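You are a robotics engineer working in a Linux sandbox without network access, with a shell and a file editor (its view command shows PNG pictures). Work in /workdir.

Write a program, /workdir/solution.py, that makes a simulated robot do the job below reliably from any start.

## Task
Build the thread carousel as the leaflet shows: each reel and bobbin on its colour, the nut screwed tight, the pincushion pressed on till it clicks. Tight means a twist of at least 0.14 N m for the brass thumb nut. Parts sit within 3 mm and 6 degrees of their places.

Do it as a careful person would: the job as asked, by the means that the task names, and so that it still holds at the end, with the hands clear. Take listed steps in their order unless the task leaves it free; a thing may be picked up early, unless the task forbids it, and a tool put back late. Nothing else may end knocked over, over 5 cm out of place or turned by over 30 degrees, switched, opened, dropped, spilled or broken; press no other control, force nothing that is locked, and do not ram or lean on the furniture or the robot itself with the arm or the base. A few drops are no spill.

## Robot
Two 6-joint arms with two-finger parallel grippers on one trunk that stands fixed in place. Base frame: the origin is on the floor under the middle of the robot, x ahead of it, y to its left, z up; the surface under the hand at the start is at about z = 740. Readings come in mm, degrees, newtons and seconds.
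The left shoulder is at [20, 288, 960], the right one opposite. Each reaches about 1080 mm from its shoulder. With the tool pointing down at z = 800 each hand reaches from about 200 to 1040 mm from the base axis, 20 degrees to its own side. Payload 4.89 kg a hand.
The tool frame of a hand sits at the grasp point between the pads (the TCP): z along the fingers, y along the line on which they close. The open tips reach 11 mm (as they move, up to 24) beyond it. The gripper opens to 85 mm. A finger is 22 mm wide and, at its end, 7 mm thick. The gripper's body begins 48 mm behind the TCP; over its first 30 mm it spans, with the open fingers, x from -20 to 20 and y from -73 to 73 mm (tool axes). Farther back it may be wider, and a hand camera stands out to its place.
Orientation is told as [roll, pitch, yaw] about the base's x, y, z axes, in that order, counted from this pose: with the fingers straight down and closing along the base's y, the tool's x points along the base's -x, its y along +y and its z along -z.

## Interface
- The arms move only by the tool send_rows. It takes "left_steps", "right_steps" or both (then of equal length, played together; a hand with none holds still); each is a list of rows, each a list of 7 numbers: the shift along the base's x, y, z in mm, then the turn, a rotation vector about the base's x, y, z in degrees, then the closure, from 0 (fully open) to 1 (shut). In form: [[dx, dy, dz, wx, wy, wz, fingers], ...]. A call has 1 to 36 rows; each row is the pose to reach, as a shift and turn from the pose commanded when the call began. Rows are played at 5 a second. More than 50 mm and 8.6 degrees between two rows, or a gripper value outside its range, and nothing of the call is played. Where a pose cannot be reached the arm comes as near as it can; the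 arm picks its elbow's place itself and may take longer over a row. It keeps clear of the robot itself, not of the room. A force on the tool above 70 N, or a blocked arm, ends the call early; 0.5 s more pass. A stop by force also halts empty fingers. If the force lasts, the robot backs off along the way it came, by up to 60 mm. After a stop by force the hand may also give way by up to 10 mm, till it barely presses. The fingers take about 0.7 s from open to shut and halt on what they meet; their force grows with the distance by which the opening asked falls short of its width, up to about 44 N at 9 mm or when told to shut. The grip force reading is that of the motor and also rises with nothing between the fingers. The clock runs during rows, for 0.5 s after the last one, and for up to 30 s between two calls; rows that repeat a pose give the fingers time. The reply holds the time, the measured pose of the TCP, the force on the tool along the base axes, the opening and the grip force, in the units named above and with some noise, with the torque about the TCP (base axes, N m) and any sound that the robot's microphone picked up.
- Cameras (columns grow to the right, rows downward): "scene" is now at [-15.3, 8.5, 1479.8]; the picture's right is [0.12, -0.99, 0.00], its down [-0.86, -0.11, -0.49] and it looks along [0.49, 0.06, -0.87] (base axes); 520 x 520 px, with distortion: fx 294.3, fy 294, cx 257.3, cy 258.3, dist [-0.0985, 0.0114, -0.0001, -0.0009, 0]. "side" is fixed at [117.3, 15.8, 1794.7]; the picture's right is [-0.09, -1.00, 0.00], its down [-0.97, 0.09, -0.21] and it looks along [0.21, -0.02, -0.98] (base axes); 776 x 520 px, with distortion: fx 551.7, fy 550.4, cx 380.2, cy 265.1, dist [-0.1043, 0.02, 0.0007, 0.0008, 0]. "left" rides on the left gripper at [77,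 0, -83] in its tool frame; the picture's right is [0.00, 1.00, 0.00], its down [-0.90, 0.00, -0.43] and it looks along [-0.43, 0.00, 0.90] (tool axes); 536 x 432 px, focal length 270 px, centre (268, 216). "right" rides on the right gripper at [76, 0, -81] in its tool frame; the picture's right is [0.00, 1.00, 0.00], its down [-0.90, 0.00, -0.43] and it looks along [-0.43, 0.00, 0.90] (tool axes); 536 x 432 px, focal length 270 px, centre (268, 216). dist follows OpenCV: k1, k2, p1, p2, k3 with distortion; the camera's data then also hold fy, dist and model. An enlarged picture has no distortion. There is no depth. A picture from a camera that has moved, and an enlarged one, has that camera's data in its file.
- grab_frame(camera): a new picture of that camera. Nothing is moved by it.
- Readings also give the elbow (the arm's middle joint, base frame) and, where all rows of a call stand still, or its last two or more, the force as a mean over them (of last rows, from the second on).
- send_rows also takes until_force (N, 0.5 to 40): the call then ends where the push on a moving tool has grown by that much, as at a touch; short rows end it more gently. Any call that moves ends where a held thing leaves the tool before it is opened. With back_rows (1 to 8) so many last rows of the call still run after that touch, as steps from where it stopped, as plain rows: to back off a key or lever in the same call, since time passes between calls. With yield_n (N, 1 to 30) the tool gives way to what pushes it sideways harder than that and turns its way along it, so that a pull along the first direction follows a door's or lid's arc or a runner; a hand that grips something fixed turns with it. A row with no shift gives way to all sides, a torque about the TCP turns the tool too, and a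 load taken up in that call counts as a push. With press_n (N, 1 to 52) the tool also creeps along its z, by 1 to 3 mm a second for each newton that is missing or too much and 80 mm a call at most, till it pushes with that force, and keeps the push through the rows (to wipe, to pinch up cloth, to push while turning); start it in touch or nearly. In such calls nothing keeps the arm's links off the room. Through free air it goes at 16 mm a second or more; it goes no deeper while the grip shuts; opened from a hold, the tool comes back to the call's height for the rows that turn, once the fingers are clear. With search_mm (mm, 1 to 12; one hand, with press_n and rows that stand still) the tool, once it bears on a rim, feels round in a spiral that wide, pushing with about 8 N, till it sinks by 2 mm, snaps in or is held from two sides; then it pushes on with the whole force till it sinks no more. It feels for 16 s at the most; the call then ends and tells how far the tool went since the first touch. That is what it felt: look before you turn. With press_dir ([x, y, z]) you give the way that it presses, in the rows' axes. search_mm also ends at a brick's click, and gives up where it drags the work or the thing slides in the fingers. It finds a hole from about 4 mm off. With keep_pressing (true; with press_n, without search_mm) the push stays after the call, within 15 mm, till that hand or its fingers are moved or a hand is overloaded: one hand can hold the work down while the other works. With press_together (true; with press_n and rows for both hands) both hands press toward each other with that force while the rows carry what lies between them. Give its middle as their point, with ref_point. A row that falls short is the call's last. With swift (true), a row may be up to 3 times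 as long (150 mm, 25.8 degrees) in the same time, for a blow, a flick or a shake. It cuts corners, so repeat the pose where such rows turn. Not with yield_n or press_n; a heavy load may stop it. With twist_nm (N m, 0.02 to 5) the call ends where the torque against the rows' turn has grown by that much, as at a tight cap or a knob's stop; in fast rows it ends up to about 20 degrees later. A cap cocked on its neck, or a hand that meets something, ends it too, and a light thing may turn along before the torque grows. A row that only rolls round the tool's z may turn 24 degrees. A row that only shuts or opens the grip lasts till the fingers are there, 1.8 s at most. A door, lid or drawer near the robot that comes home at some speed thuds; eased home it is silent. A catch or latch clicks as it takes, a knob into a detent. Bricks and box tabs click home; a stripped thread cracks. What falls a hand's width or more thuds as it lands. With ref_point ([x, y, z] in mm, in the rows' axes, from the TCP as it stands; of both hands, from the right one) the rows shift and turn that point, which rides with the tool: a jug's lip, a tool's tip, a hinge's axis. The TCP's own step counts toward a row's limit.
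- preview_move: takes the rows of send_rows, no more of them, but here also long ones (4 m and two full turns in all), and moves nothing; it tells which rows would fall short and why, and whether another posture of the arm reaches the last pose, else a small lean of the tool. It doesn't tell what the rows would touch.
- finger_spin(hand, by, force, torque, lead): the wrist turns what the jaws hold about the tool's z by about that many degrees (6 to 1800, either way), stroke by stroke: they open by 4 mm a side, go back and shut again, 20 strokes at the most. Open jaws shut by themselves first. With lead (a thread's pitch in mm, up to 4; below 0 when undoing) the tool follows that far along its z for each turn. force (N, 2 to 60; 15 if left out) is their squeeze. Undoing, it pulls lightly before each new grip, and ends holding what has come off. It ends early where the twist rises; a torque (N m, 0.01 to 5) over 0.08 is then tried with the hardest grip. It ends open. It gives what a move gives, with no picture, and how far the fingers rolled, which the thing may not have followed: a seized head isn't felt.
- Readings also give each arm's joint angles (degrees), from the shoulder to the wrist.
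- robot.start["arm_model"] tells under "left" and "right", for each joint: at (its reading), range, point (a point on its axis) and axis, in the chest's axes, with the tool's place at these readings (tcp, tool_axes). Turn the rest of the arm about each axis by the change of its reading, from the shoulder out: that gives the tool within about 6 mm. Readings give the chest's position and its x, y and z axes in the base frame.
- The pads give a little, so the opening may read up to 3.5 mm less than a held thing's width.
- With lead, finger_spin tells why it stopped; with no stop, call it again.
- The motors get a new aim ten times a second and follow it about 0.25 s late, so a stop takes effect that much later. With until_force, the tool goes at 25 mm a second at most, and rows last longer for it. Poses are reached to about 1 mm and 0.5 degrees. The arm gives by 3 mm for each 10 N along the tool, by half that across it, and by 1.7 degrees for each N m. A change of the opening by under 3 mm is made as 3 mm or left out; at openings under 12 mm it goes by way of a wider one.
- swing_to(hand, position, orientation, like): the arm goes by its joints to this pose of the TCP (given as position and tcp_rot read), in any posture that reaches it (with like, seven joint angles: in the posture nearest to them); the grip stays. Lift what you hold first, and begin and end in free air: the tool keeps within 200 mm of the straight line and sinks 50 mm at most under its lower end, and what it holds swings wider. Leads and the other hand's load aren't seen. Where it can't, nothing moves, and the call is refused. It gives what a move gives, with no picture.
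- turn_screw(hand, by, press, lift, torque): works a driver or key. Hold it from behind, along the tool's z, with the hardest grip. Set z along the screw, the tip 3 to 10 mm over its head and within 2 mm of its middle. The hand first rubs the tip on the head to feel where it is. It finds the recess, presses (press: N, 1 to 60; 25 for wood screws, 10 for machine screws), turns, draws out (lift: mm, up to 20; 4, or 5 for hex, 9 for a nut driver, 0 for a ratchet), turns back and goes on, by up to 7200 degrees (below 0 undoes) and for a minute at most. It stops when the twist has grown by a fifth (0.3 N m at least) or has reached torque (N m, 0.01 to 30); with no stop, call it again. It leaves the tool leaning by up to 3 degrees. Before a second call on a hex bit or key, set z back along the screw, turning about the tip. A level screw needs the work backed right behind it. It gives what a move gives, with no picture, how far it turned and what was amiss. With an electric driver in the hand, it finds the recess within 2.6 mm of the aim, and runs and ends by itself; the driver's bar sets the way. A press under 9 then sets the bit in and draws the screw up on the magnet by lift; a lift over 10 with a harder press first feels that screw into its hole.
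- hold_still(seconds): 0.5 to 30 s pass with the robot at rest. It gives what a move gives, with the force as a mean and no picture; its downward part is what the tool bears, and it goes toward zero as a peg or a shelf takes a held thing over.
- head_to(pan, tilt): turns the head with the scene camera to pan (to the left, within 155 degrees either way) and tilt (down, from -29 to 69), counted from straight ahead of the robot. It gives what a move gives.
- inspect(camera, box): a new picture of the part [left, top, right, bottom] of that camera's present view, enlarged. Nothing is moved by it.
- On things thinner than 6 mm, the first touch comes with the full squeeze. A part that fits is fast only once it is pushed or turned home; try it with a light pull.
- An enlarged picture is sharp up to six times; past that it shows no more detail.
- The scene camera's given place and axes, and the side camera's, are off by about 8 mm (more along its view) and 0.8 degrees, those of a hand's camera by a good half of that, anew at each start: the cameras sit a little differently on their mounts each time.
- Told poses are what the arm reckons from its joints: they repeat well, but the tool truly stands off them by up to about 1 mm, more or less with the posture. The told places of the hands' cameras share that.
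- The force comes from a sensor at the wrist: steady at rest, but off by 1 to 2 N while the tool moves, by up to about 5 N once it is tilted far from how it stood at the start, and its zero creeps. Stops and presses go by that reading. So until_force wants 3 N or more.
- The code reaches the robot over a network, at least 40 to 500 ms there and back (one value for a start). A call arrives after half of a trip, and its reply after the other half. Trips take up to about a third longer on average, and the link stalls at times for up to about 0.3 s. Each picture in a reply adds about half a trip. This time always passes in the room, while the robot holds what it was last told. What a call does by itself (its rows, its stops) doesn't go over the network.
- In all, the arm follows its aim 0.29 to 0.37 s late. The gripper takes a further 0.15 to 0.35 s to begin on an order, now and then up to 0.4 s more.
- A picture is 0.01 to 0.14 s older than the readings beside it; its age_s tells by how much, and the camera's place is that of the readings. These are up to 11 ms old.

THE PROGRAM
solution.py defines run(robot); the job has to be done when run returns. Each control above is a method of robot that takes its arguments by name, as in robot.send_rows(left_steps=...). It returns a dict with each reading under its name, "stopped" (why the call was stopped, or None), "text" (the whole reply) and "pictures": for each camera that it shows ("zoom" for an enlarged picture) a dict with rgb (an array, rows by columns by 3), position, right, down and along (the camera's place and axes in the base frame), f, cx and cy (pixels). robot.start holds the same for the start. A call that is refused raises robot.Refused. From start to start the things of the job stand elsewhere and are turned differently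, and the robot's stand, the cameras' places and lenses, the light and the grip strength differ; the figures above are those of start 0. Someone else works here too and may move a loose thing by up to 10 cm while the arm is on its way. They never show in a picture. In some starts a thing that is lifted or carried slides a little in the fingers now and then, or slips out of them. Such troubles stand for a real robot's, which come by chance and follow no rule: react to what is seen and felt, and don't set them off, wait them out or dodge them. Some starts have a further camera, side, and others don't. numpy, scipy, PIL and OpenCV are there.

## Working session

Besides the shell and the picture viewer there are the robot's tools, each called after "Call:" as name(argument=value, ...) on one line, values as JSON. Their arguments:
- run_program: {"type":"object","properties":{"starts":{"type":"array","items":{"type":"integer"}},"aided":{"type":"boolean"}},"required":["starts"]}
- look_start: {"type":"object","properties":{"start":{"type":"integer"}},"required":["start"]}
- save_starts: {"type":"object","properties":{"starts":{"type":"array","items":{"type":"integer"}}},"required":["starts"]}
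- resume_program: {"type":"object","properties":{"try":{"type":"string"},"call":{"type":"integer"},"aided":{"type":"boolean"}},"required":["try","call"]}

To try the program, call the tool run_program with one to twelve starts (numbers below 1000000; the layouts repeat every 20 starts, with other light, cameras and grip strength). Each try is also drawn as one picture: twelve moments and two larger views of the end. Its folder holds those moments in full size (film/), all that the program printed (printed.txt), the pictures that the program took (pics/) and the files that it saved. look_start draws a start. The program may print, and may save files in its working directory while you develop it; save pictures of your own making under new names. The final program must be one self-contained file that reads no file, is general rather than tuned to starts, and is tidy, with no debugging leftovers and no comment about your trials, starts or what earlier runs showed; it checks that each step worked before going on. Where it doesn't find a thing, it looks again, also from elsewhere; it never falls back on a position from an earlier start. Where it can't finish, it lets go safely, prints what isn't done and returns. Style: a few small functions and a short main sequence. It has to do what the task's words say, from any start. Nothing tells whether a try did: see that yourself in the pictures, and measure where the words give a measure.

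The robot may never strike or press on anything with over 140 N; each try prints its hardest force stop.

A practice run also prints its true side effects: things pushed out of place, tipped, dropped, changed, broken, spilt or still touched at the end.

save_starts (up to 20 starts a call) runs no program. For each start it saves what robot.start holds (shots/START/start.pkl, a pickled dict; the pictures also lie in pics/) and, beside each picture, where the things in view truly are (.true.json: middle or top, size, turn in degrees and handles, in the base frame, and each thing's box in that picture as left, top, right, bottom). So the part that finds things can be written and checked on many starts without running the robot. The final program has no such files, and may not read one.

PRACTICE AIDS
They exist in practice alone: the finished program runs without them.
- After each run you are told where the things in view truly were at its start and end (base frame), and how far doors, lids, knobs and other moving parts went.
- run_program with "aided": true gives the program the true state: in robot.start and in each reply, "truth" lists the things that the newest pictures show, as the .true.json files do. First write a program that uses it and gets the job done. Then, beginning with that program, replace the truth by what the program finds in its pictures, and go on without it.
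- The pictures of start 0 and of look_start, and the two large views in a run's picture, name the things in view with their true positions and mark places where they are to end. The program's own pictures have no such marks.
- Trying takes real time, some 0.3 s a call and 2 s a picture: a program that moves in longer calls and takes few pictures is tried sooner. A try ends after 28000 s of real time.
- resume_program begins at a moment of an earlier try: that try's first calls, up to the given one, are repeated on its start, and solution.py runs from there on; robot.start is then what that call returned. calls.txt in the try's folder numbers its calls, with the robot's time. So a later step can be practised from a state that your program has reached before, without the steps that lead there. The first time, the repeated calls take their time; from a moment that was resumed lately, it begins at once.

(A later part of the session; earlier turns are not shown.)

```bash
cd /workdir; ls; ls dev; wc -l dev/p*.py; cat dev/build.py; cat dev/p1_vision.py
```

```text
dev
pics
runs
shots
solution.py
start0
build.py
cal.py
cal2.py
cal3.py
data.py
dbg.py
e1.py
e2.py
e3.py
e4.py
ed.py
lib0.py
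mont.py
p1_vision.py
p2_fit.py
p3_hand.py
p4_bench.py
p5_steps.py
plan20.py
rims.pkl
t1.py
t10.py
t11.py
t12.py
t13.py
t14.py
t15.py
t16.py
t17.py
t18.py
t19.py
t2.py
t20.py
t21.py
t22.py
t23.py
t24.py
t25.py
t26.py
t27.py
t28.py
t29.py
t3.py
t30.py
t4.py
t5.py
t6.py
t7.py
t8.py
t9.py
vis.py
vm.py
x1.py
x2.py
x3.py
x4.py
x5.py
x6.py
x7.py
  452 dev/p1_vision.py
  105 dev/p2_fit.py
  185 dev/p3_hand.py
  248 dev/p4_bench.py
  462 dev/p5_steps.py
   35 dev/plan20.py
 1487 total
"""build.py dev [RUN CALL] | final"""
import sys,re,glob,base64,os
os.chdir('/workdir/dev')
src=''.join(''.join(l for l in open(f) if not re.match(r'from p\d_',l)) for f in sorted(glob.glob('p[0-9]_*.py')))
if sys.argv[1]=='final':
    src=''.join(l for l in src.splitlines(True) if not l.rstrip().endswith('# dbg'))
    src=re.sub(r'\n{4,}','\n\n\n',src)
else:
    res=None
    if len(sys.argv)>3:
        d=glob.glob(f'/workdir/runs/{sys.argv[2]}')[0]
        res=(int(sys.argv[3]),base64.b64encode(open(f'{d}/state_{sys.argv[3]}.pkl','rb').read()).decode())
        src=src.replace("view = View(robot.start['pictures'][side])","view = View(dict(rgb=np.zeros((432,536,3)),f=270.5,cx=268,cy=216,position=[0,0,0],right=[1,0,0],down=[0,1,0],along=[0,0,1]))")
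    src+=f'\n\nRESUME = {res!r}\n'+open('dbg.py').read()
    if len(sys.argv)>4: src+=open(sys.argv[4]).read()
compile(src,'s','exec'); open('/workdir/solution.py','w').write(src); print(len(src.splitlines()),'lines')
"""Builds the thread carousel in the leaflet's order, guided by the hand cameras and the wrist force.

Lengths are in mm, angles in degrees. A pose is (TCP position, yaw, tilt); a positive tilt raises
the camera's side of the hand. A part's place is the middle of its top face.
"""
from collections import namedtuple
from dataclasses import dataclass, replace

import cv2
import numpy as np
from scipy.ndimage import gaussian_filter1d, label, maximum_filter
from scipy.optimize import least_squares, linear_sum_assignment
from scipy.spatial.transform import Rotation
import pickle, time  # dbg
np.set_printoptions(precision=2, suppress=True, linewidth=200)  # dbg
LOG = [None, 0.]  # dbg
def log(*a):  # dbg
    LOG[0] = LOG[0] or open('log.txt', 'w')  # dbg
    print(f'{LOG[1]:6.1f}', *[round(float(x), 2) if isinstance(x, (float, np.floating)) else x for x in a], file=LOG[0], flush=True)  # dbg

UP = np.array([0., 0., 1.])
TABLE = 740.        # height of the mat
TRAY_FLOOR = 5.     # height of a tray's floor over the mat
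RIM = TABLE + 13    # height of a tray's rim
TIP = TABLE + 173   # height of the spindle's tip
TRAVEL = TIP + 67   # TCP height at which anything held clears the spindle
WRIST = 242.        # from the TCP back to the arm's wrist
PITCH = 1.25        # of the spindle's thread
DOME = 9.           # height of the pincushion's crown over its widest ring
TIGHT = .14         # the twist that the nut needs, in N m

# depth: how far the fingertips go below the top face; circles: radii of the edges on that face, of
# which the first lies lower by chamfer or is rounded by bulge; arcs: (radius, depth) of edges that
# show on the near side. A turntable is known by its hub, the pincushion by its widest ring.
Shape = namedtuple('Shape', 'radius height depth circles arcs chamfer bulge', defaults=[(), 0, 0])
KINDS = {
    'ring': Shape(15, 10, 8, (15, 4.45), [(15, 9.1)], .9),
    'spacer': Shape(11, 40, 12, (11, 4.45), [(10, 0), (11, 39)], 1),
    'collar': Shape(12, 12, 9.5, (12, 4.45), [(12, 11.15)], .85),
    'nut': Shape(15, 15, 12.5, (14.7, 4.27), [(14.7, 10.1)]),
    'reel': Shape(15, 38, 17, (14.95, 10.9, 3.25), [(14.95, 36.8)], .65),
    'bobbin': Shape(10.25, 12, 9.6, (10.15, 2.97), [(10.15, 10.8), (10.15, 12)]),
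    'pincushion': Shape(22.5, 27, 18, (22.5,), [(20, 26)], .7, 8),
    'large turntable': Shape(12.4, 28, 17.5, (12.3, 4.3), [(72, 21)]),
    'small turntable': Shape(10.9, 26, 14, (10.6, 4.3), [(54, 20)]),
    'large patch': Shape(17.4, 8, 0, (17.4,)),
    'small patch': Shape(13.1, 7.5, 0, (13.1,)),
}
SPINDLE = Shape(4, 14, 0, (3.06,))
FOOT = Shape(71.5, 18, 0, (71.5,))
Disc = namedtuple('Disc', 'radius patch pitch peg')     # pitch: radius of the pegs' circle
DISCS = {'large turntable': Disc(71.5, KINDS['large patch'], 52, 28),
         'small turntable': Disc(54, KINDS['small patch'], 39.3, 10)}
HUES = {'red': 356, 'orange': 26, 'yellow': 52, 'green': 126, 'blue': 218, 'purple': 282}
COLOURS = list(HUES)    # as they follow each other on a turntable, anticlockwise

Pose = namedtuple('Pose', 'at yaw tilt')
Fit = namedtuple('Fit', 'top axis support')     # support: the share of the outline that shows


class Trouble(Exception):
    """A step didn't work out and is worth another try."""


@dataclass(eq=False)
class Part:
    kind: str
    top: np.ndarray
    tint: complex = 0
    colour: str = None
    yaw: float = 0.     # a turntable's: the direction of its red peg
    hold: Fit = None    # how it sits in a hand, in the tool's axes

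    @property
    def shape(self):
        return KINDS[self.kind]

    @property
    def spread(self):
        return DISCS[self.kind].radius if self.kind in DISCS else self.shape.radius

    def patch(self, colour):
        """The middle of a turntable's patch of that colour."""
        disc = DISCS[self.kind]
        return (self.top - (self.shape.height - disc.patch.height) * UP
                + disc.pitch * heading(self.yaw + 60 * COLOURS.index(colour)))

    def gripped(self, tcp, tool, axis=UP):
        """The part as a hand holds it that grips it there."""
        return replace(self, hold=Fit(tool.T @ (self.top - tcp), tool.T @ axis, 1))

    def placing(self, bottom, yaw):
        """The pose at which the held part stands upright with its lower face's middle at bottom."""
        top, axis, _ = self.hold
        tilt = np.degrees(np.arctan2(axis[0], -axis[2]))
        return Pose(bottom - axes(yaw, tilt) @ (top - self.shape.height * axis), yaw, tilt)


# ---------------------------------------------------------------- geometry

def unit(vectors):
    return vectors / np.linalg.norm(vectors, axis=-1, keepdims=True)


def spin(vector):
    return Rotation.from_rotvec(vector, degrees=True).as_matrix()


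def turn_between(old, new):
    return Rotation.from_matrix(new @ old.T).as_rotvec(degrees=True)


def axes(yaw, tilt=0., roll=0.):
    """The tool's axes as columns."""
    return Rotation.from_euler('xyz', [roll, tilt, yaw], degrees=True).as_matrix() * [-1, 1, -1]


def heading(angle):
    a = np.radians(angle)
    return np.stack([np.cos(a), np.sin(a), 0 * a], -1)


def bearing(vector):
    return np.degrees(np.arctan2(vector[1], vector[0]))


def wrap(angle):
    return (angle + 180) % 360 - 180


def apart(a, b):
    return np.linalg.norm((a - b)[..., :2], axis=-1)


def at_height(point, z):
    return np.array([point[0], point[1], z], float)


def grid(centre, half, res):
    t = np.arange(-round(half / res), round(half / res) + 1) * res
    x, y = np.meshgrid(t, t, indexing='ij')
    return np.stack([x, y, 0 * x], -1) + centre


def vertex(a, b, c):
    """Offset of the peak of a parabola through three samples."""
    return np.clip((a - c) / (2 * (a + c - 2 * b) - 1e-9), -1, 1)


# ---------------------------------------------------------------- pictures

class View:
    """A picture and its camera; fix is the camera's offset (shift, turn) from its told pose."""

    def __init__(self, picture, fix=np.zeros(6), told=None):
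        self.rgb = np.asarray(picture['rgb'], np.float32)
        self.f = picture['f']
        self.centre = np.array([picture['cx'], picture['cy']]) - .5
        self.dist = picture.get('dist', (0, 0))
        self.told = told or (np.array(picture['position']),
                             np.array([picture[k] for k in ('right', 'down', 'along')]).T)
        self.mend(fix)

    def mend(self, fix):
        self.eye = self.told[0] + self.told[1] @ fix[:3]
        self.axes = self.told[1] @ spin(fix[3:])

    def project(self, points):
        q = (points - self.eye) @ self.axes
        q = q[..., :2] / np.maximum(q[..., 2:], 1e-3)
        r2 = np.minimum((q * q).sum(-1, keepdims=True), 2)
        return q * (1 + r2 * (self.dist[0] + r2 * self.dist[1])) * self.f + self.centre

    def shows(self, pixels):
        return ((pixels > 3) & (pixels < np.array(self.rgb.shape[1::-1]) - 4)).all(-1)

    def read(self, pixels, image=None):
        return cv2.remap(self.rgb if image is None else image, pixels.astype(np.float32), None,
                         cv2.INTER_LINEAR, borderMode=cv2.BORDER_REPLICATE)

    def sample(self, points, image=None):
        return self.read(self.project(points), image)

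    def ray(self, pixel):
        return unit(self.axes @ np.append((pixel - self.centre) / self.f, 1))

    def point(self, pixel, z):
        d = self.ray(pixel)
        return self.eye + d * (z - self.eye[2]) / d[2]

    def grain(self, point):
        """The size of a pixel at a point."""
        return np.linalg.norm(point - self.eye) / self.f

    def plan(self, centre, half, res):
        """The picture redrawn on the level plane through centre, and that plane's points."""
        points = grid(centre, half, res)
        blur = .4 * res / self.grain(centre)
        return self.sample(points, cv2.GaussianBlur(self.rgb, (0, 0), blur)), points


def edge_field(image, floor=2.):
    """Edge directions as doubled angles (cos, sin), of length 1 on the crest of a clear edge."""
    image = cv2.GaussianBlur(16 * np.sqrt(image + 8), (0, 0), .6)
    gx, gy = cv2.Sobel(image, -1, 0, 1) / 8, cv2.Sobel(image, -1, 1, 0) / 8
    norm = cv2.dilate((gx * gx + gy * gy).sum(-1), np.ones((3, 3))) + floor ** 2
    return (gx * gx - gy * gy).sum(-1) / norm, (2 * gx * gy).sum(-1) / norm


def floor_around(image, gap):
    """Marks the floor around a thing, up to broad bands of strong edges such as a tray's rim; gap is
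    each pixel's distance from the thing."""
    image = np.log(cv2.medianBlur(image.astype(np.uint8), 5).astype(np.float32) + 20)
    edges = (gap > 2.5) & (np.hypot(cv2.Sobel(image, -1, 1, 0), cv2.Sobel(image, -1, 0, 1)).max(-1) > .44)
    bands = cv2.morphologyEx(edges.astype(np.uint8), cv2.MORPH_CLOSE, np.ones((11, 11)))
    regions = label((gap > 2.5) & (cv2.morphologyEx(bands, cv2.MORPH_OPEN, np.ones((5, 5))) == 0))[0]
    return (gap <= 2.5) | (regions == np.bincount(regions[(regions > 0) & (gap < 7)], minlength=1).argmax())


def match(field, points, normals):
    """How well an outline (points in pixels, with normals) fits an edge field at each place."""
    n = int(np.abs(points).max()) + 3
    cell, angle = np.floor(points + n).astype(int), 2 * np.arctan2(normals[:, 1], normals[:, 0])
    score = 0
    for layer, wave in zip(field, (np.cos(angle), np.sin(angle))):
        kernel = np.zeros((2 * n + 1, 2 * n + 1), np.float32)
        for corner in ((0, 0), (0, 1), (1, 0), (1, 1)):
            share = np.prod(1 - np.abs(points + n - cell - corner), 1)
            np.add.at(kernel, tuple((cell + corner).T), share * wave / len(points))
        score = score + cv2.filter2D(layer, -1, kernel, borderType=cv2.BORDER_CONSTANT)
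    return score


def match_circles(field, radii):
    normals = heading(np.arange(0, 360, 3.))[:, :2]
    return match(field, np.vstack([r * normals for r in radii]), np.vstack([normals] * len(radii)))


def peaks(score, points, least, spacing):
    """The local maxima of a score map as (score, point), the best first."""
    res = points[1, 0, 0] - points[0, 0, 0]
    best = (score == maximum_filter(score, int(spacing / res))) & (score > least)
    found = [(score[i, j], points[i, j] + res * np.array(
        [vertex(*score[i - 1:i + 2, j]), vertex(*score[i, j - 1:j + 2]), 0]))
        for i, j in np.argwhere(best[1:-1, 1:-1]) + 1]
    return sorted(found, key=lambda peak: -peak[0])


def blobs(image, points, inner, outer, least):
    """The places where an image stands out within the radius inner against a ring of radius outer."""
    res = points[1, 0, 0] - points[0, 0, 0]
    r = np.linalg.norm(grid(0, outer + 6, res), axis=-1)
    inside, around = r < inner, abs(r - outer) < 6
    return peaks(cv2.filter2D(image, -1, inside / inside.sum() - around / around.sum()), points, least, outer)


def tint(rgb):
    """Colours as complex numbers: the angle is the hue, the length the saturation."""
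    r, g, b = np.moveaxis(rgb, -1, 0)
    return (r - (g + b) / 2 + .866j * (g - b)) / (rgb.max(-1) + 8)


def hue_gap(shade, hue):
    return abs(wrap(np.angle(shade, deg=True) - hue))


def likeness(shade, colour):
    """How much a tint looks like one of the six colours, from 0 to 1."""
    spread = 14 if colour in ('orange', 'yellow') else 17 if colour == 'red' else 35
    return np.exp(-(hue_gap(shade, HUES[colour]) / spread) ** 2) * np.minimum(abs(shade) / .25, 1)


def triangulate(sights):
    """The point nearest to the rays of (view, pixel) pairs."""
    across = [np.eye(3) - np.outer(ray, ray) for ray in (view.ray(pixel) for view, pixel in sights)]
    return np.linalg.solve(sum(across), sum(a @ view.eye for a, (view, _) in zip(across, sights)))


# ---------------------------------------------------------------- finding things

def find_foot(view):
    """The middle of the foot in a picture of the whole table: a brown disc ringed by green mat."""
    image, points = view.plan(np.array([600, 0, TABLE + 16]), 520, 4)
    brown = np.clip((image[..., 0] - image[..., 1]) / (image[..., :2].sum(-1) + 8), -.08, .08) / .08
    found = blobs(brown, points, 66, 86, 1.2)
    return found[0][1] if found else None


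def sightings(view, centre):
    """Everything round in a picture that may be a part's top: (kind, score, pixel)."""
    image, points = view.plan(at_height(centre, TABLE + 15), 290, 1)
    field, found = edge_field(image), []
    for kind, size in KINDS.items():
        scale = (view.eye[2] - TABLE - 15) / (view.eye[2] - TABLE - 3 - size.height)
        score = match_circles(field, scale * np.array(size.circles))
        found += [(kind, s, view.project(p)) for s, p in peaks(score, points, .36, 14)]
    return found


def tracks(views, seen, tolerance, least):
    """Groups the sightings of one thing in several views: (kind, summed score, sights)."""
    found = []
    for kind, size in KINDS.items():
        rest = sorted(((score, view, pixel, view.point(pixel, TABLE + 3 + size.height))
                       for view, sights in zip(views, seen) for k, score, pixel in sights
                       if k == kind and score > least), key=lambda s: -s[0])
        while rest:
            near = apart(np.array([s[3] for s in rest]), rest[0][3]) < tolerance
            best = {s[1]: s for s, close in zip(rest[::-1], near[::-1]) if close}.values()
            found.append((kind, sum(s[0] for s in best), [s[1:3] for s in best]))
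            rest = [s for s, close in zip(rest, near) if not close]
    return found


def pad_edges(views, tcp, tool):
    """Where the far edge and the tip of each open pad show: (pixel, point, normal) in tool axes."""
    grey = np.mean([np.sqrt(view.rgb.mean(-1) + 8) for view in views], 0) ** 2
    t, found = np.arange(-8, 8.1, .2), []
    for y in (-42.6, 42.6):
        for mid, out, along in np.array([[[-11, y, -7], [-1, 0, 0], [0, 0, 11]],
                                         [[0, y, 11], [0, 0, 1], [4, 0, 0]]]):
            strip = mid + t[:, None, None] * out + np.linspace(-1, 1, 21)[:, None] * along
            rise = gaussian_filter1d(views[0].sample(strip @ tool.T + tcp, grey).mean(1), 2, order=1)
            i = np.argmax(rise[1:-1]) + 1
            edge = mid + (t[i] + .2 * vertex(*rise[i - 1:i + 2])) * out
            found.append((views[0].project(tool @ edge + tcp), mid, out))
    return found


def calibrate(views, seen, tcp, tool):
    """The camera's offset that makes the views agree with each other and with the open fingers."""
    things = [sights for _, _, sights in tracks(views, seen, 18, .52) if len(sights) > 2]
    if len(things) < 4:
        raise Trouble('too few parts in view to check the camera by')

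    def misfit(fix, pads):
        for view in views:
            view.mend(fix)
        errors = [fix / [5, 5, 5, .5, .5, .5]]
        for sights in things:
            point = triangulate(sights)
            errors += [np.arcsinh(2 * (view.project(point) - pixel)) / 1.5 for view, pixel in sights]
        for pixel, mid, out in pads:
            eye, ray = tool.T @ (views[0].eye - tcp), tool.T @ views[0].ray(pixel)
            errors.append([(eye + ray * (mid[1] - eye[1]) / ray[1] - mid) @ out / .25])
        return np.concatenate(errors)

    fix, pads = np.zeros(6), []
    for _ in range(3):
        fix = least_squares(misfit, fix, loss='soft_l1', args=(pads,)).x
        e = misfit(fix, pads)  # dbg
        pads = pad_edges(views, tcp, tool)
    log('calib', fix, len(things), np.median(abs(e)), e[-4:] * .25)  # dbg
    return fix


def wheel(views, kind, top):
    """The direction of a turntable's red patch, and how well its six colours show there."""
    disc, yaws, score = DISCS[kind], np.arange(0, 360, .5), 0
    for turn, colour in enumerate(COLOURS):
        middles = (top - (KINDS[kind].height - disc.patch.height) * UP
                   + disc.pitch * heading(yaws[:, None] + 60 * turn))
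        for share, weight in ((.55, .5), (.88, .5), (1.12, -1)):
            points = middles + share * disc.patch.radius * heading(np.arange(0, 360, 15.))
            score += weight / 6 * np.mean([likeness(tint(view.sample(points)), colour) for view in views], (0, 2))
    global WS; WS = score  # dbg
    return yaws[np.argmax(score)], score.max()


def shows_colour(view, middle, radius, colour):
    """Whether a round face has that colour rather than one of the other five."""
    shades = tint(view.sample(middle + .6 * radius * heading(np.arange(0, 360, 10.)[None])))
    log('   colour', colour, [round(float(likeness(shades, c).mean()), 2) for c in COLOURS])  # dbg
    return colour == max(COLOURS, key=lambda other: likeness(shades, other).mean())


def top_colour(views, kind, top):
    """The tint and the brightness of a part, taken where the light doesn't wash it out."""
    size, pixels = KINDS[kind], []
    for view in views:
        side = heading(bearing(view.eye - top) + np.linspace(-40, 40, 12))
        pixels.append(view.sample(top + np.array([.62 * size.radius * heading(np.arange(0, 360, 30.)),
                                                  size.radius * side - .3 * size.height * UP])))
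    pixels = np.reshape(pixels, (-1, 3))
    shades = tint(pixels)
    weights = (abs(shades) ** 2 + 1e-3) * np.where(pixels.max(1) > 250, .2, 1)
    return np.average(shades, weights=weights), np.median(pixels.max(1))


def looks_like(kind, shade, light):
    if kind in ('ring', 'collar'):
        return (abs(shade) < .35) & (light > 100 if kind == 'ring' else light < 135)
    hue, spread, least = {'spacer': (20, 25, .15), 'nut': (45, 17, .35),
                          'pincushion': (356, 20, .25)}.get(kind, (0, 180, .17))
    return (abs(shade) > least) & (hue_gap(shade, hue) <= spread)


def find_parts(views, seen):
    """The upright parts that several views agree on, the surest first."""
    candidates = []
    for kind, score, sights in tracks(views, seen, 7, 0):
        if len(sights) < 2 or 'patch' in kind:
            continue
        part, showing = Part(kind, triangulate(sights)), [view for view, _ in sights]
        if abs(part.top[2] - KINDS[kind].height - TABLE - TRAY_FLOOR / 2) > 6.5:
            continue
        if kind in DISCS:
            part.yaw, fit = wheel(showing, kind, part.top)
            part.note = (score, fit)  # dbg
            if fit > .2:
                candidates.append((10 + fit, part))
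        else:
            part.tint, light = top_colour(showing, kind, part.top)
            part.note = (score, len(sights), light)  # dbg
            if looks_like(kind, part.tint, light) and score / len(sights) > .46:
                candidates.append((score, part))
    parts = []
    for _, part in sorted(candidates, key=lambda c: -c[0]):
        if all(apart(part.top, other.top) > part.spread + other.spread - 4 for other in parts):
            parts.append(part)
    return parts


def specks(views, centre, kind, colour):
    """The spots that have a part's colour and size, whichever way it lies: (score, middle)."""
    size, alike = KINDS[kind], []
    for view in views:
        image, points = view.plan(at_height(centre, TABLE + 3 + size.radius), 250, 2)
        shade, light = tint(image), image.max(-1)
        weight = likeness(shade, colour) if colour else {'ring': (light / 220) ** 2, 'collar': 2 - light / 70}.get(kind, 1.)
        alike.append(weight * looks_like(kind, shade, light) * view.shows(view.project(points)))
    inner, outer = sorted((size.radius, size.height / 2))
    return blobs(np.sort(alike, 0)[1:3].mean(0), points, inner, outer + 12, .15)


def bare_mat(views, centre):
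    """Points on the mat, each with the room that it has to the nearest rim or thing."""
    votes = 0
    for view in views:
        image, points = view.plan(at_height(centre, TABLE + 4), 330, 2)
        green = (hue_gap(tint(image), 150) < 35) & (abs(tint(image)) > .1)
        votes += green * view.shows(view.project(points)) * np.where(np.hypot(*edge_field(image, 9)) < .5, 1, -1)
    room = 2 * cv2.distanceTransform(np.pad(votes > 0, 1).astype(np.uint8), cv2.DIST_L2, 5)[1:-1, 1:-1]
    return list(zip(points[::5, ::5].reshape(-1, 3), room[::5, ::5].ravel()))


def name_colours(parts, colours):
    """Deals the colours out to the parts, each at most once."""
    gaps = np.array([[hue_gap(part.tint, HUES[c]) for c in colours] for part in parts])
    for i, j in zip(*linear_sum_assignment(np.minimum(gaps, 40).reshape(len(parts), len(colours)) ** 2)):
        parts[i].colour = colours[j] if gaps[i, j] < (16 if HUES[colours[j]] < 40 else 32) else None
```

```bash
cd /workdir; cat dev/p2_fit.py dev/p3_hand.py
```

```text
from p1_vision import *  # dbg


# ---------------------------------------------------------------- measuring closely

def outline(shape, top, axis, eye):
    """Points on the edges of a thing that show from eye, and the edges' directions there."""
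    across = np.cross(axis, eye - top + 1e-3)
    gap, angles = np.linalg.norm(across), np.radians(np.arange(0, 360, 5))[:, None]
    across /= gap
    out = np.cos(angles) * np.cross(across, axis) + np.sin(angles) * across
    along = np.cross(axis, out)
    rim = top - shape.chamfer * axis + (shape.circles[0] - shape.bulge) * out
    edges = [(rim + shape.bulge * unit(np.cross(along, eye - rim)), along)]
    edges += [(top + radius * out, along) for radius in shape.circles[1:]]
    for radius, depth in shape.arcs:
        shown = out[(gap * np.cos(angles[:, 0]) > radius + 8) | (radius > 2 * shape.radius)]
        edges.append((top - depth * axis + radius * shown, np.cross(axis, shown)))
    if shape is SPINDLE:
        down = np.linspace(2, shape.height, 30)[:, None] * axis
        edges += [(top + side * shape.radius * across - down, down) for side in (-1, 1)]
    points, along = (np.vstack(column) for column in zip(*edges))
    clear = (abs(abs((points - top) @ across) - shape.radius) > 1.2) | (shape.depth == 0)   # of the pads
    return points[clear], along[clear]


def spot(view, shape, top, reach, axis=UP):
    """The places within reach of top, on its level, where a thing's outline fits: (score, top)."""
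    res = max(shape.radius / 26, view.grain(top))
    edge, along = outline(shape, top, axis, view.eye)
    flat, ahead = ((view.eye - top + (p - view.eye) * (top - view.eye)[2] / (p - view.eye)[:, 2:])[:, :2]
                   for p in (edge, edge + .01 * along))
    image, points = view.plan(top, reach + np.abs(flat).max() + 3 * res, res)
    score = match(edge_field(image), flat / res, (ahead - flat)[:, ::-1] * [1, -1])
    return peaks(score * (apart(points, top) < reach), points, .1, 8 * res)


def nearest_edges(view, points, along, band):
    """The clearest edge within band of each point: (pixels, normals, weights)."""
    pixels = view.project(points)
    along = unit(view.project(points + .01 * along) - pixels)
    normals, t = along[:, ::-1] * [1, -1], np.arange(-round(band) - 3, round(band) + 3.1, .5)
    strips = np.mean([view.read((pixels + k * along)[:, None] + t[:, None] * normals[:, None])
                      for k in (-2, -1, 0, 1, 2)], 0)
    rise = np.linalg.norm(gaussian_filter1d(strips, 2, axis=1, order=1), axis=-1)
    rise /= np.sqrt(strips.mean((1, 2)) + 30)[:, None]
    best = np.argmax((rise * (1 - .5 * (t / t[-1]) ** 2))[:, 4:-4], 1) + 4
    around = [rise[np.arange(len(best)), best + k] for k in (-1, 0, 1)]
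    offsets = t[best] + .5 * vertex(*around)
    weights = view.shows(pixels) * around[1] ** 2 / (around[1] ** 2 + .01)
    return pixels + offsets[:, None] * normals, normals, weights


def refine(views, shape, top, axis=UP, lean=.01, rise=3.):
    """Fits a thing's outline to the edges; lean and rise tell how unsure its tilt and height are."""
    x = np.zeros(5)
    for band in (2, 1, .5, .5):
        turn, edges = spin([*x[3:], 0]), []
        for view in views:
            scale = max(.12, shape.radius / 120, .6 * view.grain(top)) / view.grain(top)
            points, along = outline(shape, top + x[:3], turn @ axis, view.eye)
            edges.append((view, scale, (points - top - x[:3]) @ turn,
                          *nearest_edges(view, points, along, 3 * band * scale)))

        def misses(x):
            return np.concatenate([((view.project(top + x[:3] + body @ spin([*x[3:], 0]).T) - pixels)
                                    * normals).sum(1) / scale for view, scale, body, pixels, normals, _ in edges])

        weights = np.concatenate([edge[-1] for edge in edges])
        x = least_squares(lambda x: np.append(.25 * band * weights * np.arctan(1.5 * misses(x) / band),
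                                              x[2:] / [rise, lean, lean] / 2), x).x
    return Fit(top + x[:3], spin([*x[3:], 0]) @ axis, np.mean(weights * (abs(misses(x)) < 1.5)))


def best_fit(view, shape, guesses, reach):
    """Fits a thing that may lean, starting from the likeliest of several guesses (top, axis)."""
    found = sorted(((score, place, axis) for top, axis in guesses
                    for score, place in spot(view, shape, top, reach, axis)[:1]), key=lambda entry: -entry[0])
    fits = [refine([view], shape, place, axis, lean=6) for score, place, axis in found[:6] if score > .25]
    return max(enumerate(fits or [Fit(*guesses[0], 0)]), key=lambda entry: entry[1].support - .03 * entry[0])[1]


def locate(view, shape, top, reach, rise=3., least=.38):
    """The top of an upright thing that should stand near top, or None."""
    found = spot(view, shape, top, reach)
    log('   spot', shape.radius, [(round(float(s), 2), p - top) for s, p in found[:2]])  # dbg
    if not found or found[0][0] < least:
        return None
    fit = refine([view], shape, found[0][1], rise=rise)
    log('   fit', fit.top, fit.top - top, fit.support)  # dbg
    return fit.top


def locate_lying(view, shape, middle):
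    """The middle and the direction of a thing that lies on its side under the camera, or None."""
    image, points = view.plan(middle, 45, 1)
    field, t, found = edge_field(image), np.linspace(-1, 1, 30)[:, None], []
    for yaw in np.arange(0, 180, 4.):
        normals = heading(yaw + np.array([0, 90]))[:, :2]
        a, b = normals * [[shape.height / 2], [shape.radius]]
        score = match(field, np.vstack([t * b + a, t * b - a, t * a + b, t * a - b]), np.repeat(normals, 60, 0))
        found += [(*peak, yaw) for peak in peaks(score * (apart(points, middle) < 12), points, .25, 20)]
    log('   lying', sorted(found, key=lambda entry: -entry[0])[:1])  # dbg
    score, *place = max(found, key=lambda entry: entry[0], default=[0])
    return place if score > .4 else None
from p2_fit import *  # dbg


# ---------------------------------------------------------------- the hands

def shifted(pose, shift):
    return pose._replace(at=pose.at + shift)


def aloft(pose):
    """The pose raised, if need be, to where the hand can go anywhere."""
    return shifted(pose, max(0, TRAVEL + .8 * abs(pose.tilt) - pose.at[2]) * UP)


def fingertips(width):
    """How far the fingertips stand out beyond the TCP at an opening."""
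    return np.sqrt(57.15 ** 2 - (width / 2 - 5.8) ** 2) - 32.85


class Hand:
    """An arm with its gripper and camera, and the part that it holds."""

    def __init__(self, robot, side):
        self.robot, self.side, self.sign = robot, side, 1 if side == 'left' else -1
        self.reading, self.width = robot.start, 85.2
        self.aim = self.tcp, self.tool      # the pose commanded
        self.fix, self.checked = np.zeros(6), False
        self.part = None                    # what it holds
        self.bumps = []                     # poses that it didn't get to
        self.heard = ''                     # the sounds during its moves
        view = View(robot.start['pictures'][side])
        self.mount = self.tool.T @ (view.eye - self.tcp), self.tool.T @ view.axes
        self.f, self.size = view.f, np.array(view.rgb.shape[1::-1])

    def read(self, name):
        return np.array(self.reading[f'{self.side}_{name}'], float)

    @property
    def tcp(self):
        return self.read('position')

    @property
    def tool(self):
        return axes(*self.read('tcp_rot')[::-1])

    @property
    def pose(self):
        angles = Rotation.from_matrix(self.aim[1] * [-1, 1, -1]).as_euler('xyz', degrees=True)
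        return Pose(self.aim[0], angles[2], angles[1])

    @property
    def lens(self):
        return self.mount[0] + self.mount[1] @ self.fix[:3]

    def posture(self, pose):
        """The arm's heading and the distance from its shoulder to its wrist at a pose."""
        along = axes(pose.yaw, pose.tilt)[:, 2]
        wrist = pose.at - WRIST * along - [60, 420 * self.sign, 960]
        turn = bearing(wrist) + self.sign * np.degrees(np.arcsin(134 / max(apart(wrist, 0), 134)))
        link = np.array([-along[2], along @ heading(turn)])
        return turn, np.linalg.norm([wrist @ heading(turn), wrist[2]] - 100 * link / np.linalg.norm(link))

    def unwound(self, pose):
        """A pose's yaw as the wrist gets there."""
        turn = self.posture(pose)[0]
        return turn + wrap(pose.yaw - turn)

    def reaches(self, pose):
        return all(110 + 3 * max(abs(pose.tilt), 16) < stretch < 805 and abs(wrap(pose.yaw - turn)) < 155
                   for turn, stretch in map(self.posture, (pose, aloft(pose))))

    def call(self, control, **arguments):
        """Runs one of the robot's controls; tells whether it ran to its end. The measured pose
        scatters about the commanded one, so it is only trusted fully where the two have parted."""
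        try:
            self.reading = getattr(self.robot, control)(**arguments)
        except self.robot.Refused as refusal:
            raise Trouble(f'a move was refused: {refusal}')
        self.heard += ''.join(line for line in self.reading['text'].splitlines() if line.startswith('heard'))
        (at, tool), stopped = self.aim, self.reading['stopped'] or 'out of reach' in self.reading['text']
        slip, turn = self.tcp - at, turn_between(tool, self.tool)
        share = 1 if stopped or max(np.linalg.norm(slip), np.linalg.norm(turn)) > 1.8 else .2
        self.aim = at + share * slip, spin(share * turn) @ tool
        return not stopped

    def send(self, way, **options):
        """Plays a list of (TCP position, tool axes); tells whether nothing stopped it."""
        for i in range(0, len(way), 21):
            rows = [[*(at - self.aim[0]), *turn_between(self.aim[1], tool), 1 - self.width / 85.2]
                    for at, tool in way[i:i + 21]]
            self.aim = way[i:i + 21][-1]
            if not self.call('send_rows', **{self.side + '_steps': np.array(rows).tolist()}, **options):
                return False
        return True

    def move(self, *poses, step=42, **options):
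        """Goes straight from pose to pose; tells whether nothing stopped it."""
        way, last = [], self.pose
        for pose in poses:
            a, b = (np.array([*p.at, self.unwound(p), p.tilt]) for p in (last, pose))
            count = max(np.linalg.norm((b - a)[:3]) / step, np.linalg.norm((b - a)[3:]) / 7.5)
            if count > .02:
                states = [*np.linspace(a, b, int(count) + 2)[1:], b]
                way += [(state[:3], axes(*state[3:])) for state in states]
            last = pose
        ok = self.send(way, **options)  # dbg
        if not way: return True  # dbg
        log('  move', self.side, poses[-1].at, poses[-1].yaw, poses[-1].tilt, 'err', self.tcp - poses[-1].at, wrap(self.read('tcp_rot') - [0, poses[-1].tilt, poses[-1].yaw]), 'F', self.read('contact_force'), 'w', float(self.read('grip_width')), '' if ok else 'STOP')  # dbg
        return ok  # dbg
        return self.send(way, **options)

    def go(self, *poses, **options):
        """Moves through free air."""
        if not self.move(*poses, **options) or np.linalg.norm(self.tcp - poses[-1].at) > 8:
            self.bumps.append(poses[-1])
            raise Trouble(f'the {self.side} hand was held up')

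    def rise(self):
        if not self.move(aloft(self.pose)):
            raise Trouble(f'the {self.side} hand is caught')

    def travel(self, pose):
        """Goes up, across and down, gently where something may stand in the way. Far out, a slanted
        hand draws in before it turns."""
        start, end = aloft(self.pose), aloft(pose)
        swing = 250 * np.sin(np.radians(max(abs(start.tilt), abs(end.tilt))))
        via = []
        if abs(self.unwound(start) - self.unwound(end)) > 30:
            for place in (start, end):
                turn, stretch = self.posture(place._replace(tilt=0))
                via.append(shifted(place, -max(0, stretch + swing - 790) * heading(turn)))
        drop = max(0, TIP + 35 - pose.at[2])
        self.go(start, *via, end, shifted(pose, drop * UP))
        if drop:
            self.go(pose, step=5, until_force=6)

    def feel(self, pose, step=1.5, force=3.5):
        """Goes gently towards a pose; tells whether it got there untouched."""
        return self.move(pose, step=step, until_force=force)

    def grip(self, width):
        self.width = width
        self.send([self.aim])

    def view(self, point=None, half=None):
        """A picture; given a point, an enlarged one that shows half around it."""
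        if point is None:
            picture = self.robot.grab_frame(camera=self.side)['pictures'][self.side]
        else:
            x, y, z = (self.tool.T @ (point - self.tcp) - self.lens) @ self.mount[1]
            extent = self.size / 2 * np.clip(2 * half * self.f / z / self.size[1], 1 / 6, 1)
            middle = np.clip(self.size / 2 + np.array([x, y]) * self.f / z, extent, self.size - extent)
            box = np.concatenate([middle - extent, middle + extent]).round().tolist()
            picture = self.robot.inspect(camera=self.side, box=box)['pictures']['zoom']
        keep(self, picture, (self.tcp + self.tool @ self.mount[0], self.tool @ self.mount[1]))  # dbg
        return View(picture, self.fix, (self.tcp + self.tool @ self.mount[0], self.tool @ self.mount[1]))

    def watching(self, point, yaw, tilt=0., distance=None):
        """The pose with the camera straight over a point, or aimed at it from a distance."""
        tool = axes(yaw, tilt)
        if distance:
            return Pose(point - tool @ (self.lens + distance * self.mount[1][:, 2]), yaw, tilt)
        return aloft(Pose(at_height(point - tool @ self.lens, 0), yaw, tilt))

    def holding(self):
        """Whether the fingers are held apart by something."""
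        return self.read('grip_width') > self.width + 3

    def check_hold(self):
        """Measures how the part sits between the fingers, where it may have slid or turned."""
        part, tool = self.part, self.tool
        if not self.holding():
            raise Trouble('it has slipped out of the fingers')
        top, axis = self.tcp + tool @ part.hold.top, tool @ part.hold.axis
        view = self.view(top - axis * part.shape.height / 2, part.spread + 15)
        fit = best_fit(view, part.shape, [(top, axis)], 16)
        if fit.support < .65:
            other = best_fit(view, part.shape, [(top + rise * UP, spin(lean * tool[:, 1]) @ axis)
                                                for rise in range(-12, 13, 4) for lean in range(-48, 49, 6)], 16)
            log('   wide', fit.support, other.support)  # dbg
            fit = other if other.support > fit.support + .2 else fit
        log('   hold', part.kind, 0.5, tool.T @ (fit.top - self.tcp), 'moved', tool.T @ (fit.top - top), np.degrees(tool.T @ (fit.axis - axis)), np.degrees(fit.axis[:2]), fit.support)  # dbg
        if fit.support < .45:
            raise Trouble('it sits askew between the fingers')
        part.hold = Fit(tool.T @ (fit.top - self.tcp), tool.T @ fit.axis, fit.support)
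```

```bash
cd /workdir; cat dev/p4_bench.py
```

```text
from p3_hand import *  # dbg


# ---------------------------------------------------------------- the bench

YAWS = np.arange(-180, 180, 10.)
RESTS = {'nut': 8, 'pincushion': 3}     # how high these rest until they are screwed or pressed on
Plan = namedtuple('Plan', 'cost poses')
NO_PLAN = Plan(np.inf, None)
SURVEY = ((0, 13.5, -20), (75, -12.5, 0), (0, 0, 90), (-75, -12.5, 0))     # yaw, tilt, aim ahead


def solid(top, radius, height):
    """Points on the wall and the top of an upright cylinder."""
    rings = [(radius, depth) for depth in np.arange(0, height, 9)] + [(r, 0) for r in np.arange(0, radius, 8)]
    return np.vstack([top - depth * UP + r * heading(np.linspace(0, 360, int(2 * r) + 2)[1:])
                      for r, depth in rings])


def body(part, held=False):
    """Points on a part; with held, without the place where it is gripped."""
    pieces = [np.zeros((0, 3)) if held else solid(part.top, part.shape.radius, part.shape.height)]
    if part.kind in DISCS:
        disc, patches = DISCS[part.kind], np.array([part.patch(colour) for colour in COLOURS])
        pieces += [solid(patch + disc.peg * UP, 2.2, disc.peg) for patch in patches]
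        pieces += [] if held else [solid(patches.mean(0), disc.radius, 1)]
    return np.vstack(pieces)


def gripper(width):
    """One half of the hand as boxes in the tool's axes: (low corners, high corners, rounding)."""
    y, z = width / 2, fingertips(width)
    boxes = np.array([[-11, y, z - 38, 11, y + 7.5, z, 0],
                      [-8, y, z - 38, 8, y + 14, z - 5, 0],
                      [-8, y, z - 38, 8, y + 22, z - 18, 0],
                      [-20, 9, -48, 20, y + 20, z - 32, 0],
                      [-10, y, -48, 10, 70, z - 45, 0],
                      [-20, -73, -78, 20, 73, -48, 0],
                      [0, 0, -290, 0, 0, -70, 38],
                      [-57, -22, -120, -30, 22, -80, 0],
                      [30, -14, -116, 99, 14, -80, 0]])
    return boxes[:, :3], boxes[:, 3:6], boxes[:, 6]


def clearance(pose, width, points):
    """The least distance between the hand at a pose and some points."""
    local = (points[apart(points, pose.at) < 115 + 3 * abs(pose.tilt)] - pose.at) @ axes(pose.yaw, pose.tilt)
    local[:, 1] = abs(local[:, 1])
    low, high, rounding = gripper(width)
    out = np.maximum(low - local[:, None], local[:, None] - high)
    return np.maximum(out[..., 2], np.where(rounding, np.hypot(out[..., 0], out[..., 1]) - rounding,
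                                            np.maximum(out[..., 0], out[..., 1]))).min(initial=99)


class Bench:
    """What is known about the table: the spindle, the loose parts and those that are built in."""

    def __init__(self, robot):
        self.robot = robot
        self.hands = [Hand(robot, side) for side in ('left', 'right')]
        self.tip = None     # the spindle's tip
        self.home = None    # where the foot stood at first; the trays and the leaflet stand around it
        self.loose, self.built = [], []
        self.mat = []       # (point, room) on the bare mat
        self.looks = []     # (views, centre) of the latest surveys
        self.source = None  # where the latest part was picked up

    @property
    def level(self):
        """The height up to which the spindle is filled."""
        return TABLE + FOOT.height + sum(part.shape.height for part in self.built if not part.colour)

    @property
    def low(self):
        return self.level < TABLE + 40

    def turntable(self):
        """The uppermost turntable on the spindle."""
        return next((part for part in self.built[::-1] if part.kind in DISCS), None)

    def seat(self, part):
        """Where a part's lower face comes to rest when it is put on."""
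        if part.colour:
            return self.turntable().patch(part.colour)
        return at_height(self.tip, self.level + RESTS.get(part.kind, 0))

    def shift_carousel(self, tip):
        for part in self.built:
            part.top = part.top + at_height(tip - self.tip, 0)
        self.tip = at_height(tip, TIP)

    def obstacles(self, taken=None):
        return np.vstack([solid(self.tip, SPINDLE.radius, TIP - self.level),
                          solid(at_height(self.tip, TABLE + FOOT.height), FOOT.radius, 1),
                          *(body(part, taken is part) for part in self.loose + self.built)])

    def leeway(self, pose, width):
        """How far the hand keeps from the leaflet, which leans back behind the parts, and from the
        wall at the table's left end."""
        low, high, rounding = gripper(width)
        corners = np.vstack([np.where(pick, low, high) * [1, side, 1] for pick in np.ndindex(2, 2, 2)
                             for side in (-1, 1)]) @ axes(pose.yaw, pose.tilt).T + pose.at
        front = max([self.home[0] + 190] + [part.top[0] + part.spread + 8 for part in self.loose])
        gaps = front + .3 * (corners[:, 2] - TABLE) - corners[:, 0] - np.tile(rounding, 16)
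        before = (abs(corners[:, 1] - self.home[1]) < 230) & (corners[:, 2] < TABLE + 280)
        return gaps[before].min(initial=self.home[1] + 540 - corners[:, 1].max())

    def other(self, hand):
        return self.hands[hand is self.hands[0]]

    def berth(self, hand):
        """Where a hand waits while the other one works."""
        return np.array([400, 495 * hand.sign - 45 + (0 if self.home is None else self.home[1]), 1060])

    def allows(self, hand, pose):
        """Whether a hand reaches a pose without coming near the waiting one."""
        wrist, berth = pose.at - WRIST * axes(pose.yaw, pose.tilt)[:, 2], self.berth(self.other(hand))
        return hand.reaches(pose) and all(hand.sign * (point - berth)[1] > 230 for point in (wrist, pose.at))

    def choose(self, hand, options, width, taken=None):
        """Of several plans, the one that the hand reaches with the most room for the least cost."""
        points, best = self.obstacles(taken), NO_PLAN
        for cost, poses in sorted(options, key=lambda option: option[0]):
            if cost >= best.cost or not all(self.allows(hand, pose) for pose in poses):
                continue
            room = min(clearance(pose, width, points) for pose in poses)
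            cost += max(7 - room, 0) + max(25 - min(self.leeway(pose, width) for pose in poses), 0) / 2
            cost += .012 * abs(hand.unwound(poses[0]) - hand.unwound(hand.pose))
            for bump in hand.bumps:
                alike, gap = np.cos(np.radians(bump.yaw - poses[0].yaw)), apart(bump.at, poses[0].at)
                cost += 12 * alike ** 8 * (gap < 25) + 12 * (alike > .99 and gap < 2.5)
            if room > .5 and cost < best.cost:
                best = Plan(cost, poses)
                note = room  # dbg
        if best.poses: log('   choose', hand.side, best.cost, note, best.poses[0].at, best.poses[0].yaw, best.poses[0].tilt)  # dbg
        return best

    def park(self, hand):
        if np.linalg.norm(hand.tcp - self.berth(hand)) > 40:
            hand.move(aloft(hand.pose), Pose(self.berth(hand), 0, 0))

    def use(self, hand):
        """Gets the other hand out of the way."""
        self.park(self.other(hand))
        return hand

    def nearest_hand(self):
        """The hand that stretches the least to get to the spindle."""
        return min(self.hands, key=lambda hand: hand.posture(Pose(self.tip, 0, 0))[1])

    def look_down(self, hand, point, half=None):
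        """A picture from straight over a point."""
        poses = self.choose(hand, [(abs(tilt), [hand.watching(point, yaw, tilt)])
                                   for yaw in YAWS for tilt in (0, -20)], hand.width).poses
        if not poses:
            raise Trouble(f'the {hand.side} hand cannot look down on {point[:2].round()}')
        self.use(hand).travel(poses[0])
        return hand.view(point if half else None, half)

    def survey(self, hand, ahead=0, aside=275):
        """Looks at a stretch of the table from four sides and notes the parts on it."""
        centre, views = at_height(self.home + [ahead, aside * hand.sign, 0], TABLE), []
        hand.width = 85.2
        for yaw, tilt, aim in SURVEY:
            pose = aloft(hand.watching(centre + [aim, 0, 0], yaw, tilt, 360))
            self.use(hand).move(aloft(hand.pose), pose)
            views.insert(0, hand.view())
        seen = [sightings(view, centre) for view in views]
        if not hand.checked:
            hand.fix, hand.checked = calibrate(views, seen, hand.tcp, hand.tool), True
        self.mat += bare_mat(views, centre)
        self.looks = self.looks[-4:] + [(views, centre)]
        found = [part for part in find_parts(views, seen) if apart(part.top, self.tip) > FOOT.radius]
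        self.loose = found + [part for part in self.loose if np.abs(part.top - centre).max() > 170
                              and all(apart(part.top, new.top) > 18 for new in found)]
        for kind in ('reel', 'bobbin'):
            done = [part.colour for part in self.built if part.kind == kind]
            name_colours([part for part in self.loose if part.kind == kind],
                         [colour for colour in COLOURS if colour not in done])
        for p in found: log('   part', p.kind, p.colour, p.top, int(np.angle(p.tint, deg=1)), abs(p.tint), p.yaw, np.array(p.note))  # dbg

    def find_carousel(self):
        """Looks down on the carousel to tell where it stands and how its upper turntable is turned."""
        hand, table = self.nearest_hand(), self.turntable()
        radius = DISCS[table.kind].radius if table else FOOT.radius
        height = table.patch('red')[2] if table else TABLE + FOOT.height
        for _ in range(3):
            view = self.look_down(hand, self.tip)
            found = [top for score, top in spot(view, Shape(radius, 0, 0, [radius]), at_height(self.tip, height), 125)
                     if score > .25 and all(apart(top, part.top) > radius for part in self.loose)]
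            log('   carousel', found)  # dbg
            if not found:
                break
            off = apart(found[0], self.tip)
            self.shift_carousel(found[0])
            if off < 35:
                if table:
                    table.yaw = wheel([view], table.kind, table.top)[0]
                return
        raise Trouble('the carousel is not to be seen')

    def get_bearings(self):
        """Finds the foot and the parts, and checks the hands' cameras on them."""
        self.home = find_foot(View(self.robot.start['pictures']['scene']))
        for hand in self.hands:
            hand.move(Pose(at_height(hand.tcp, 1100), 0, 0))
            self.park(hand)
        for pan, tilt in ((0, 55), (0, 40), (20, 50), (-20, 50)):
            if self.home is None:
                self.robot.head_to(pan=pan, tilt=tilt)
                self.home = find_foot(View(self.robot.grab_frame(camera='scene')['pictures']['scene']))
        if self.home is None:
            raise Trouble('the foot is not to be seen')
        self.tip = at_height(self.home, TIP)
        for hand in self.hands[::-1]:
            self.survey(hand)
        self.find_carousel()
        self.home = self.source = self.tip

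    def find(self, kind, colour):
        """A part of that kind that stands loose, or None; if none is known, the hands look for it."""
        left, right = self.hands
        first, second = (right, left) if colour or kind in ('nut', 'pincushion') else (left, right)
        for where in (None, (first,), (first, -90, 40), (second,), (first, -110, 330), (first, 110, 330)):
            if where:
                self.survey(*where)
            for part in self.loose:
                if (part.kind, part.colour) == (kind, colour):
                    return part
        return None

    def find_lying(self, kind, colour):
        """Looks closely at the likeliest spots for a part on its side; gives the hand that saw it, its
        middle and its direction."""
        found = [(score - apart(middle, self.source) / 600, middle)
                 for look in self.looks for score, middle in specks(*look, kind, colour)
                 if apart(middle, self.tip) > FOOT.radius
                 and all(apart(middle, part.top) > part.spread + 6 for part in self.loose)]
        tried = []
        for _, middle in sorted(found, key=lambda entry: -entry[0]):
            hand = self.hands[int(middle[1] < self.home[1])]
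            if len(tried) < 4 and all(apart(middle, old) > 15 for old in tried) and any(
                    self.allows(hand, hand.watching(middle, yaw)) for yaw in YAWS):
                tried.append(middle)
                place = locate_lying(self.look_down(hand, middle, 50), KINDS[kind], middle)
                if place:
                    return hand, *place
        raise Trouble('it is not to be seen')
```

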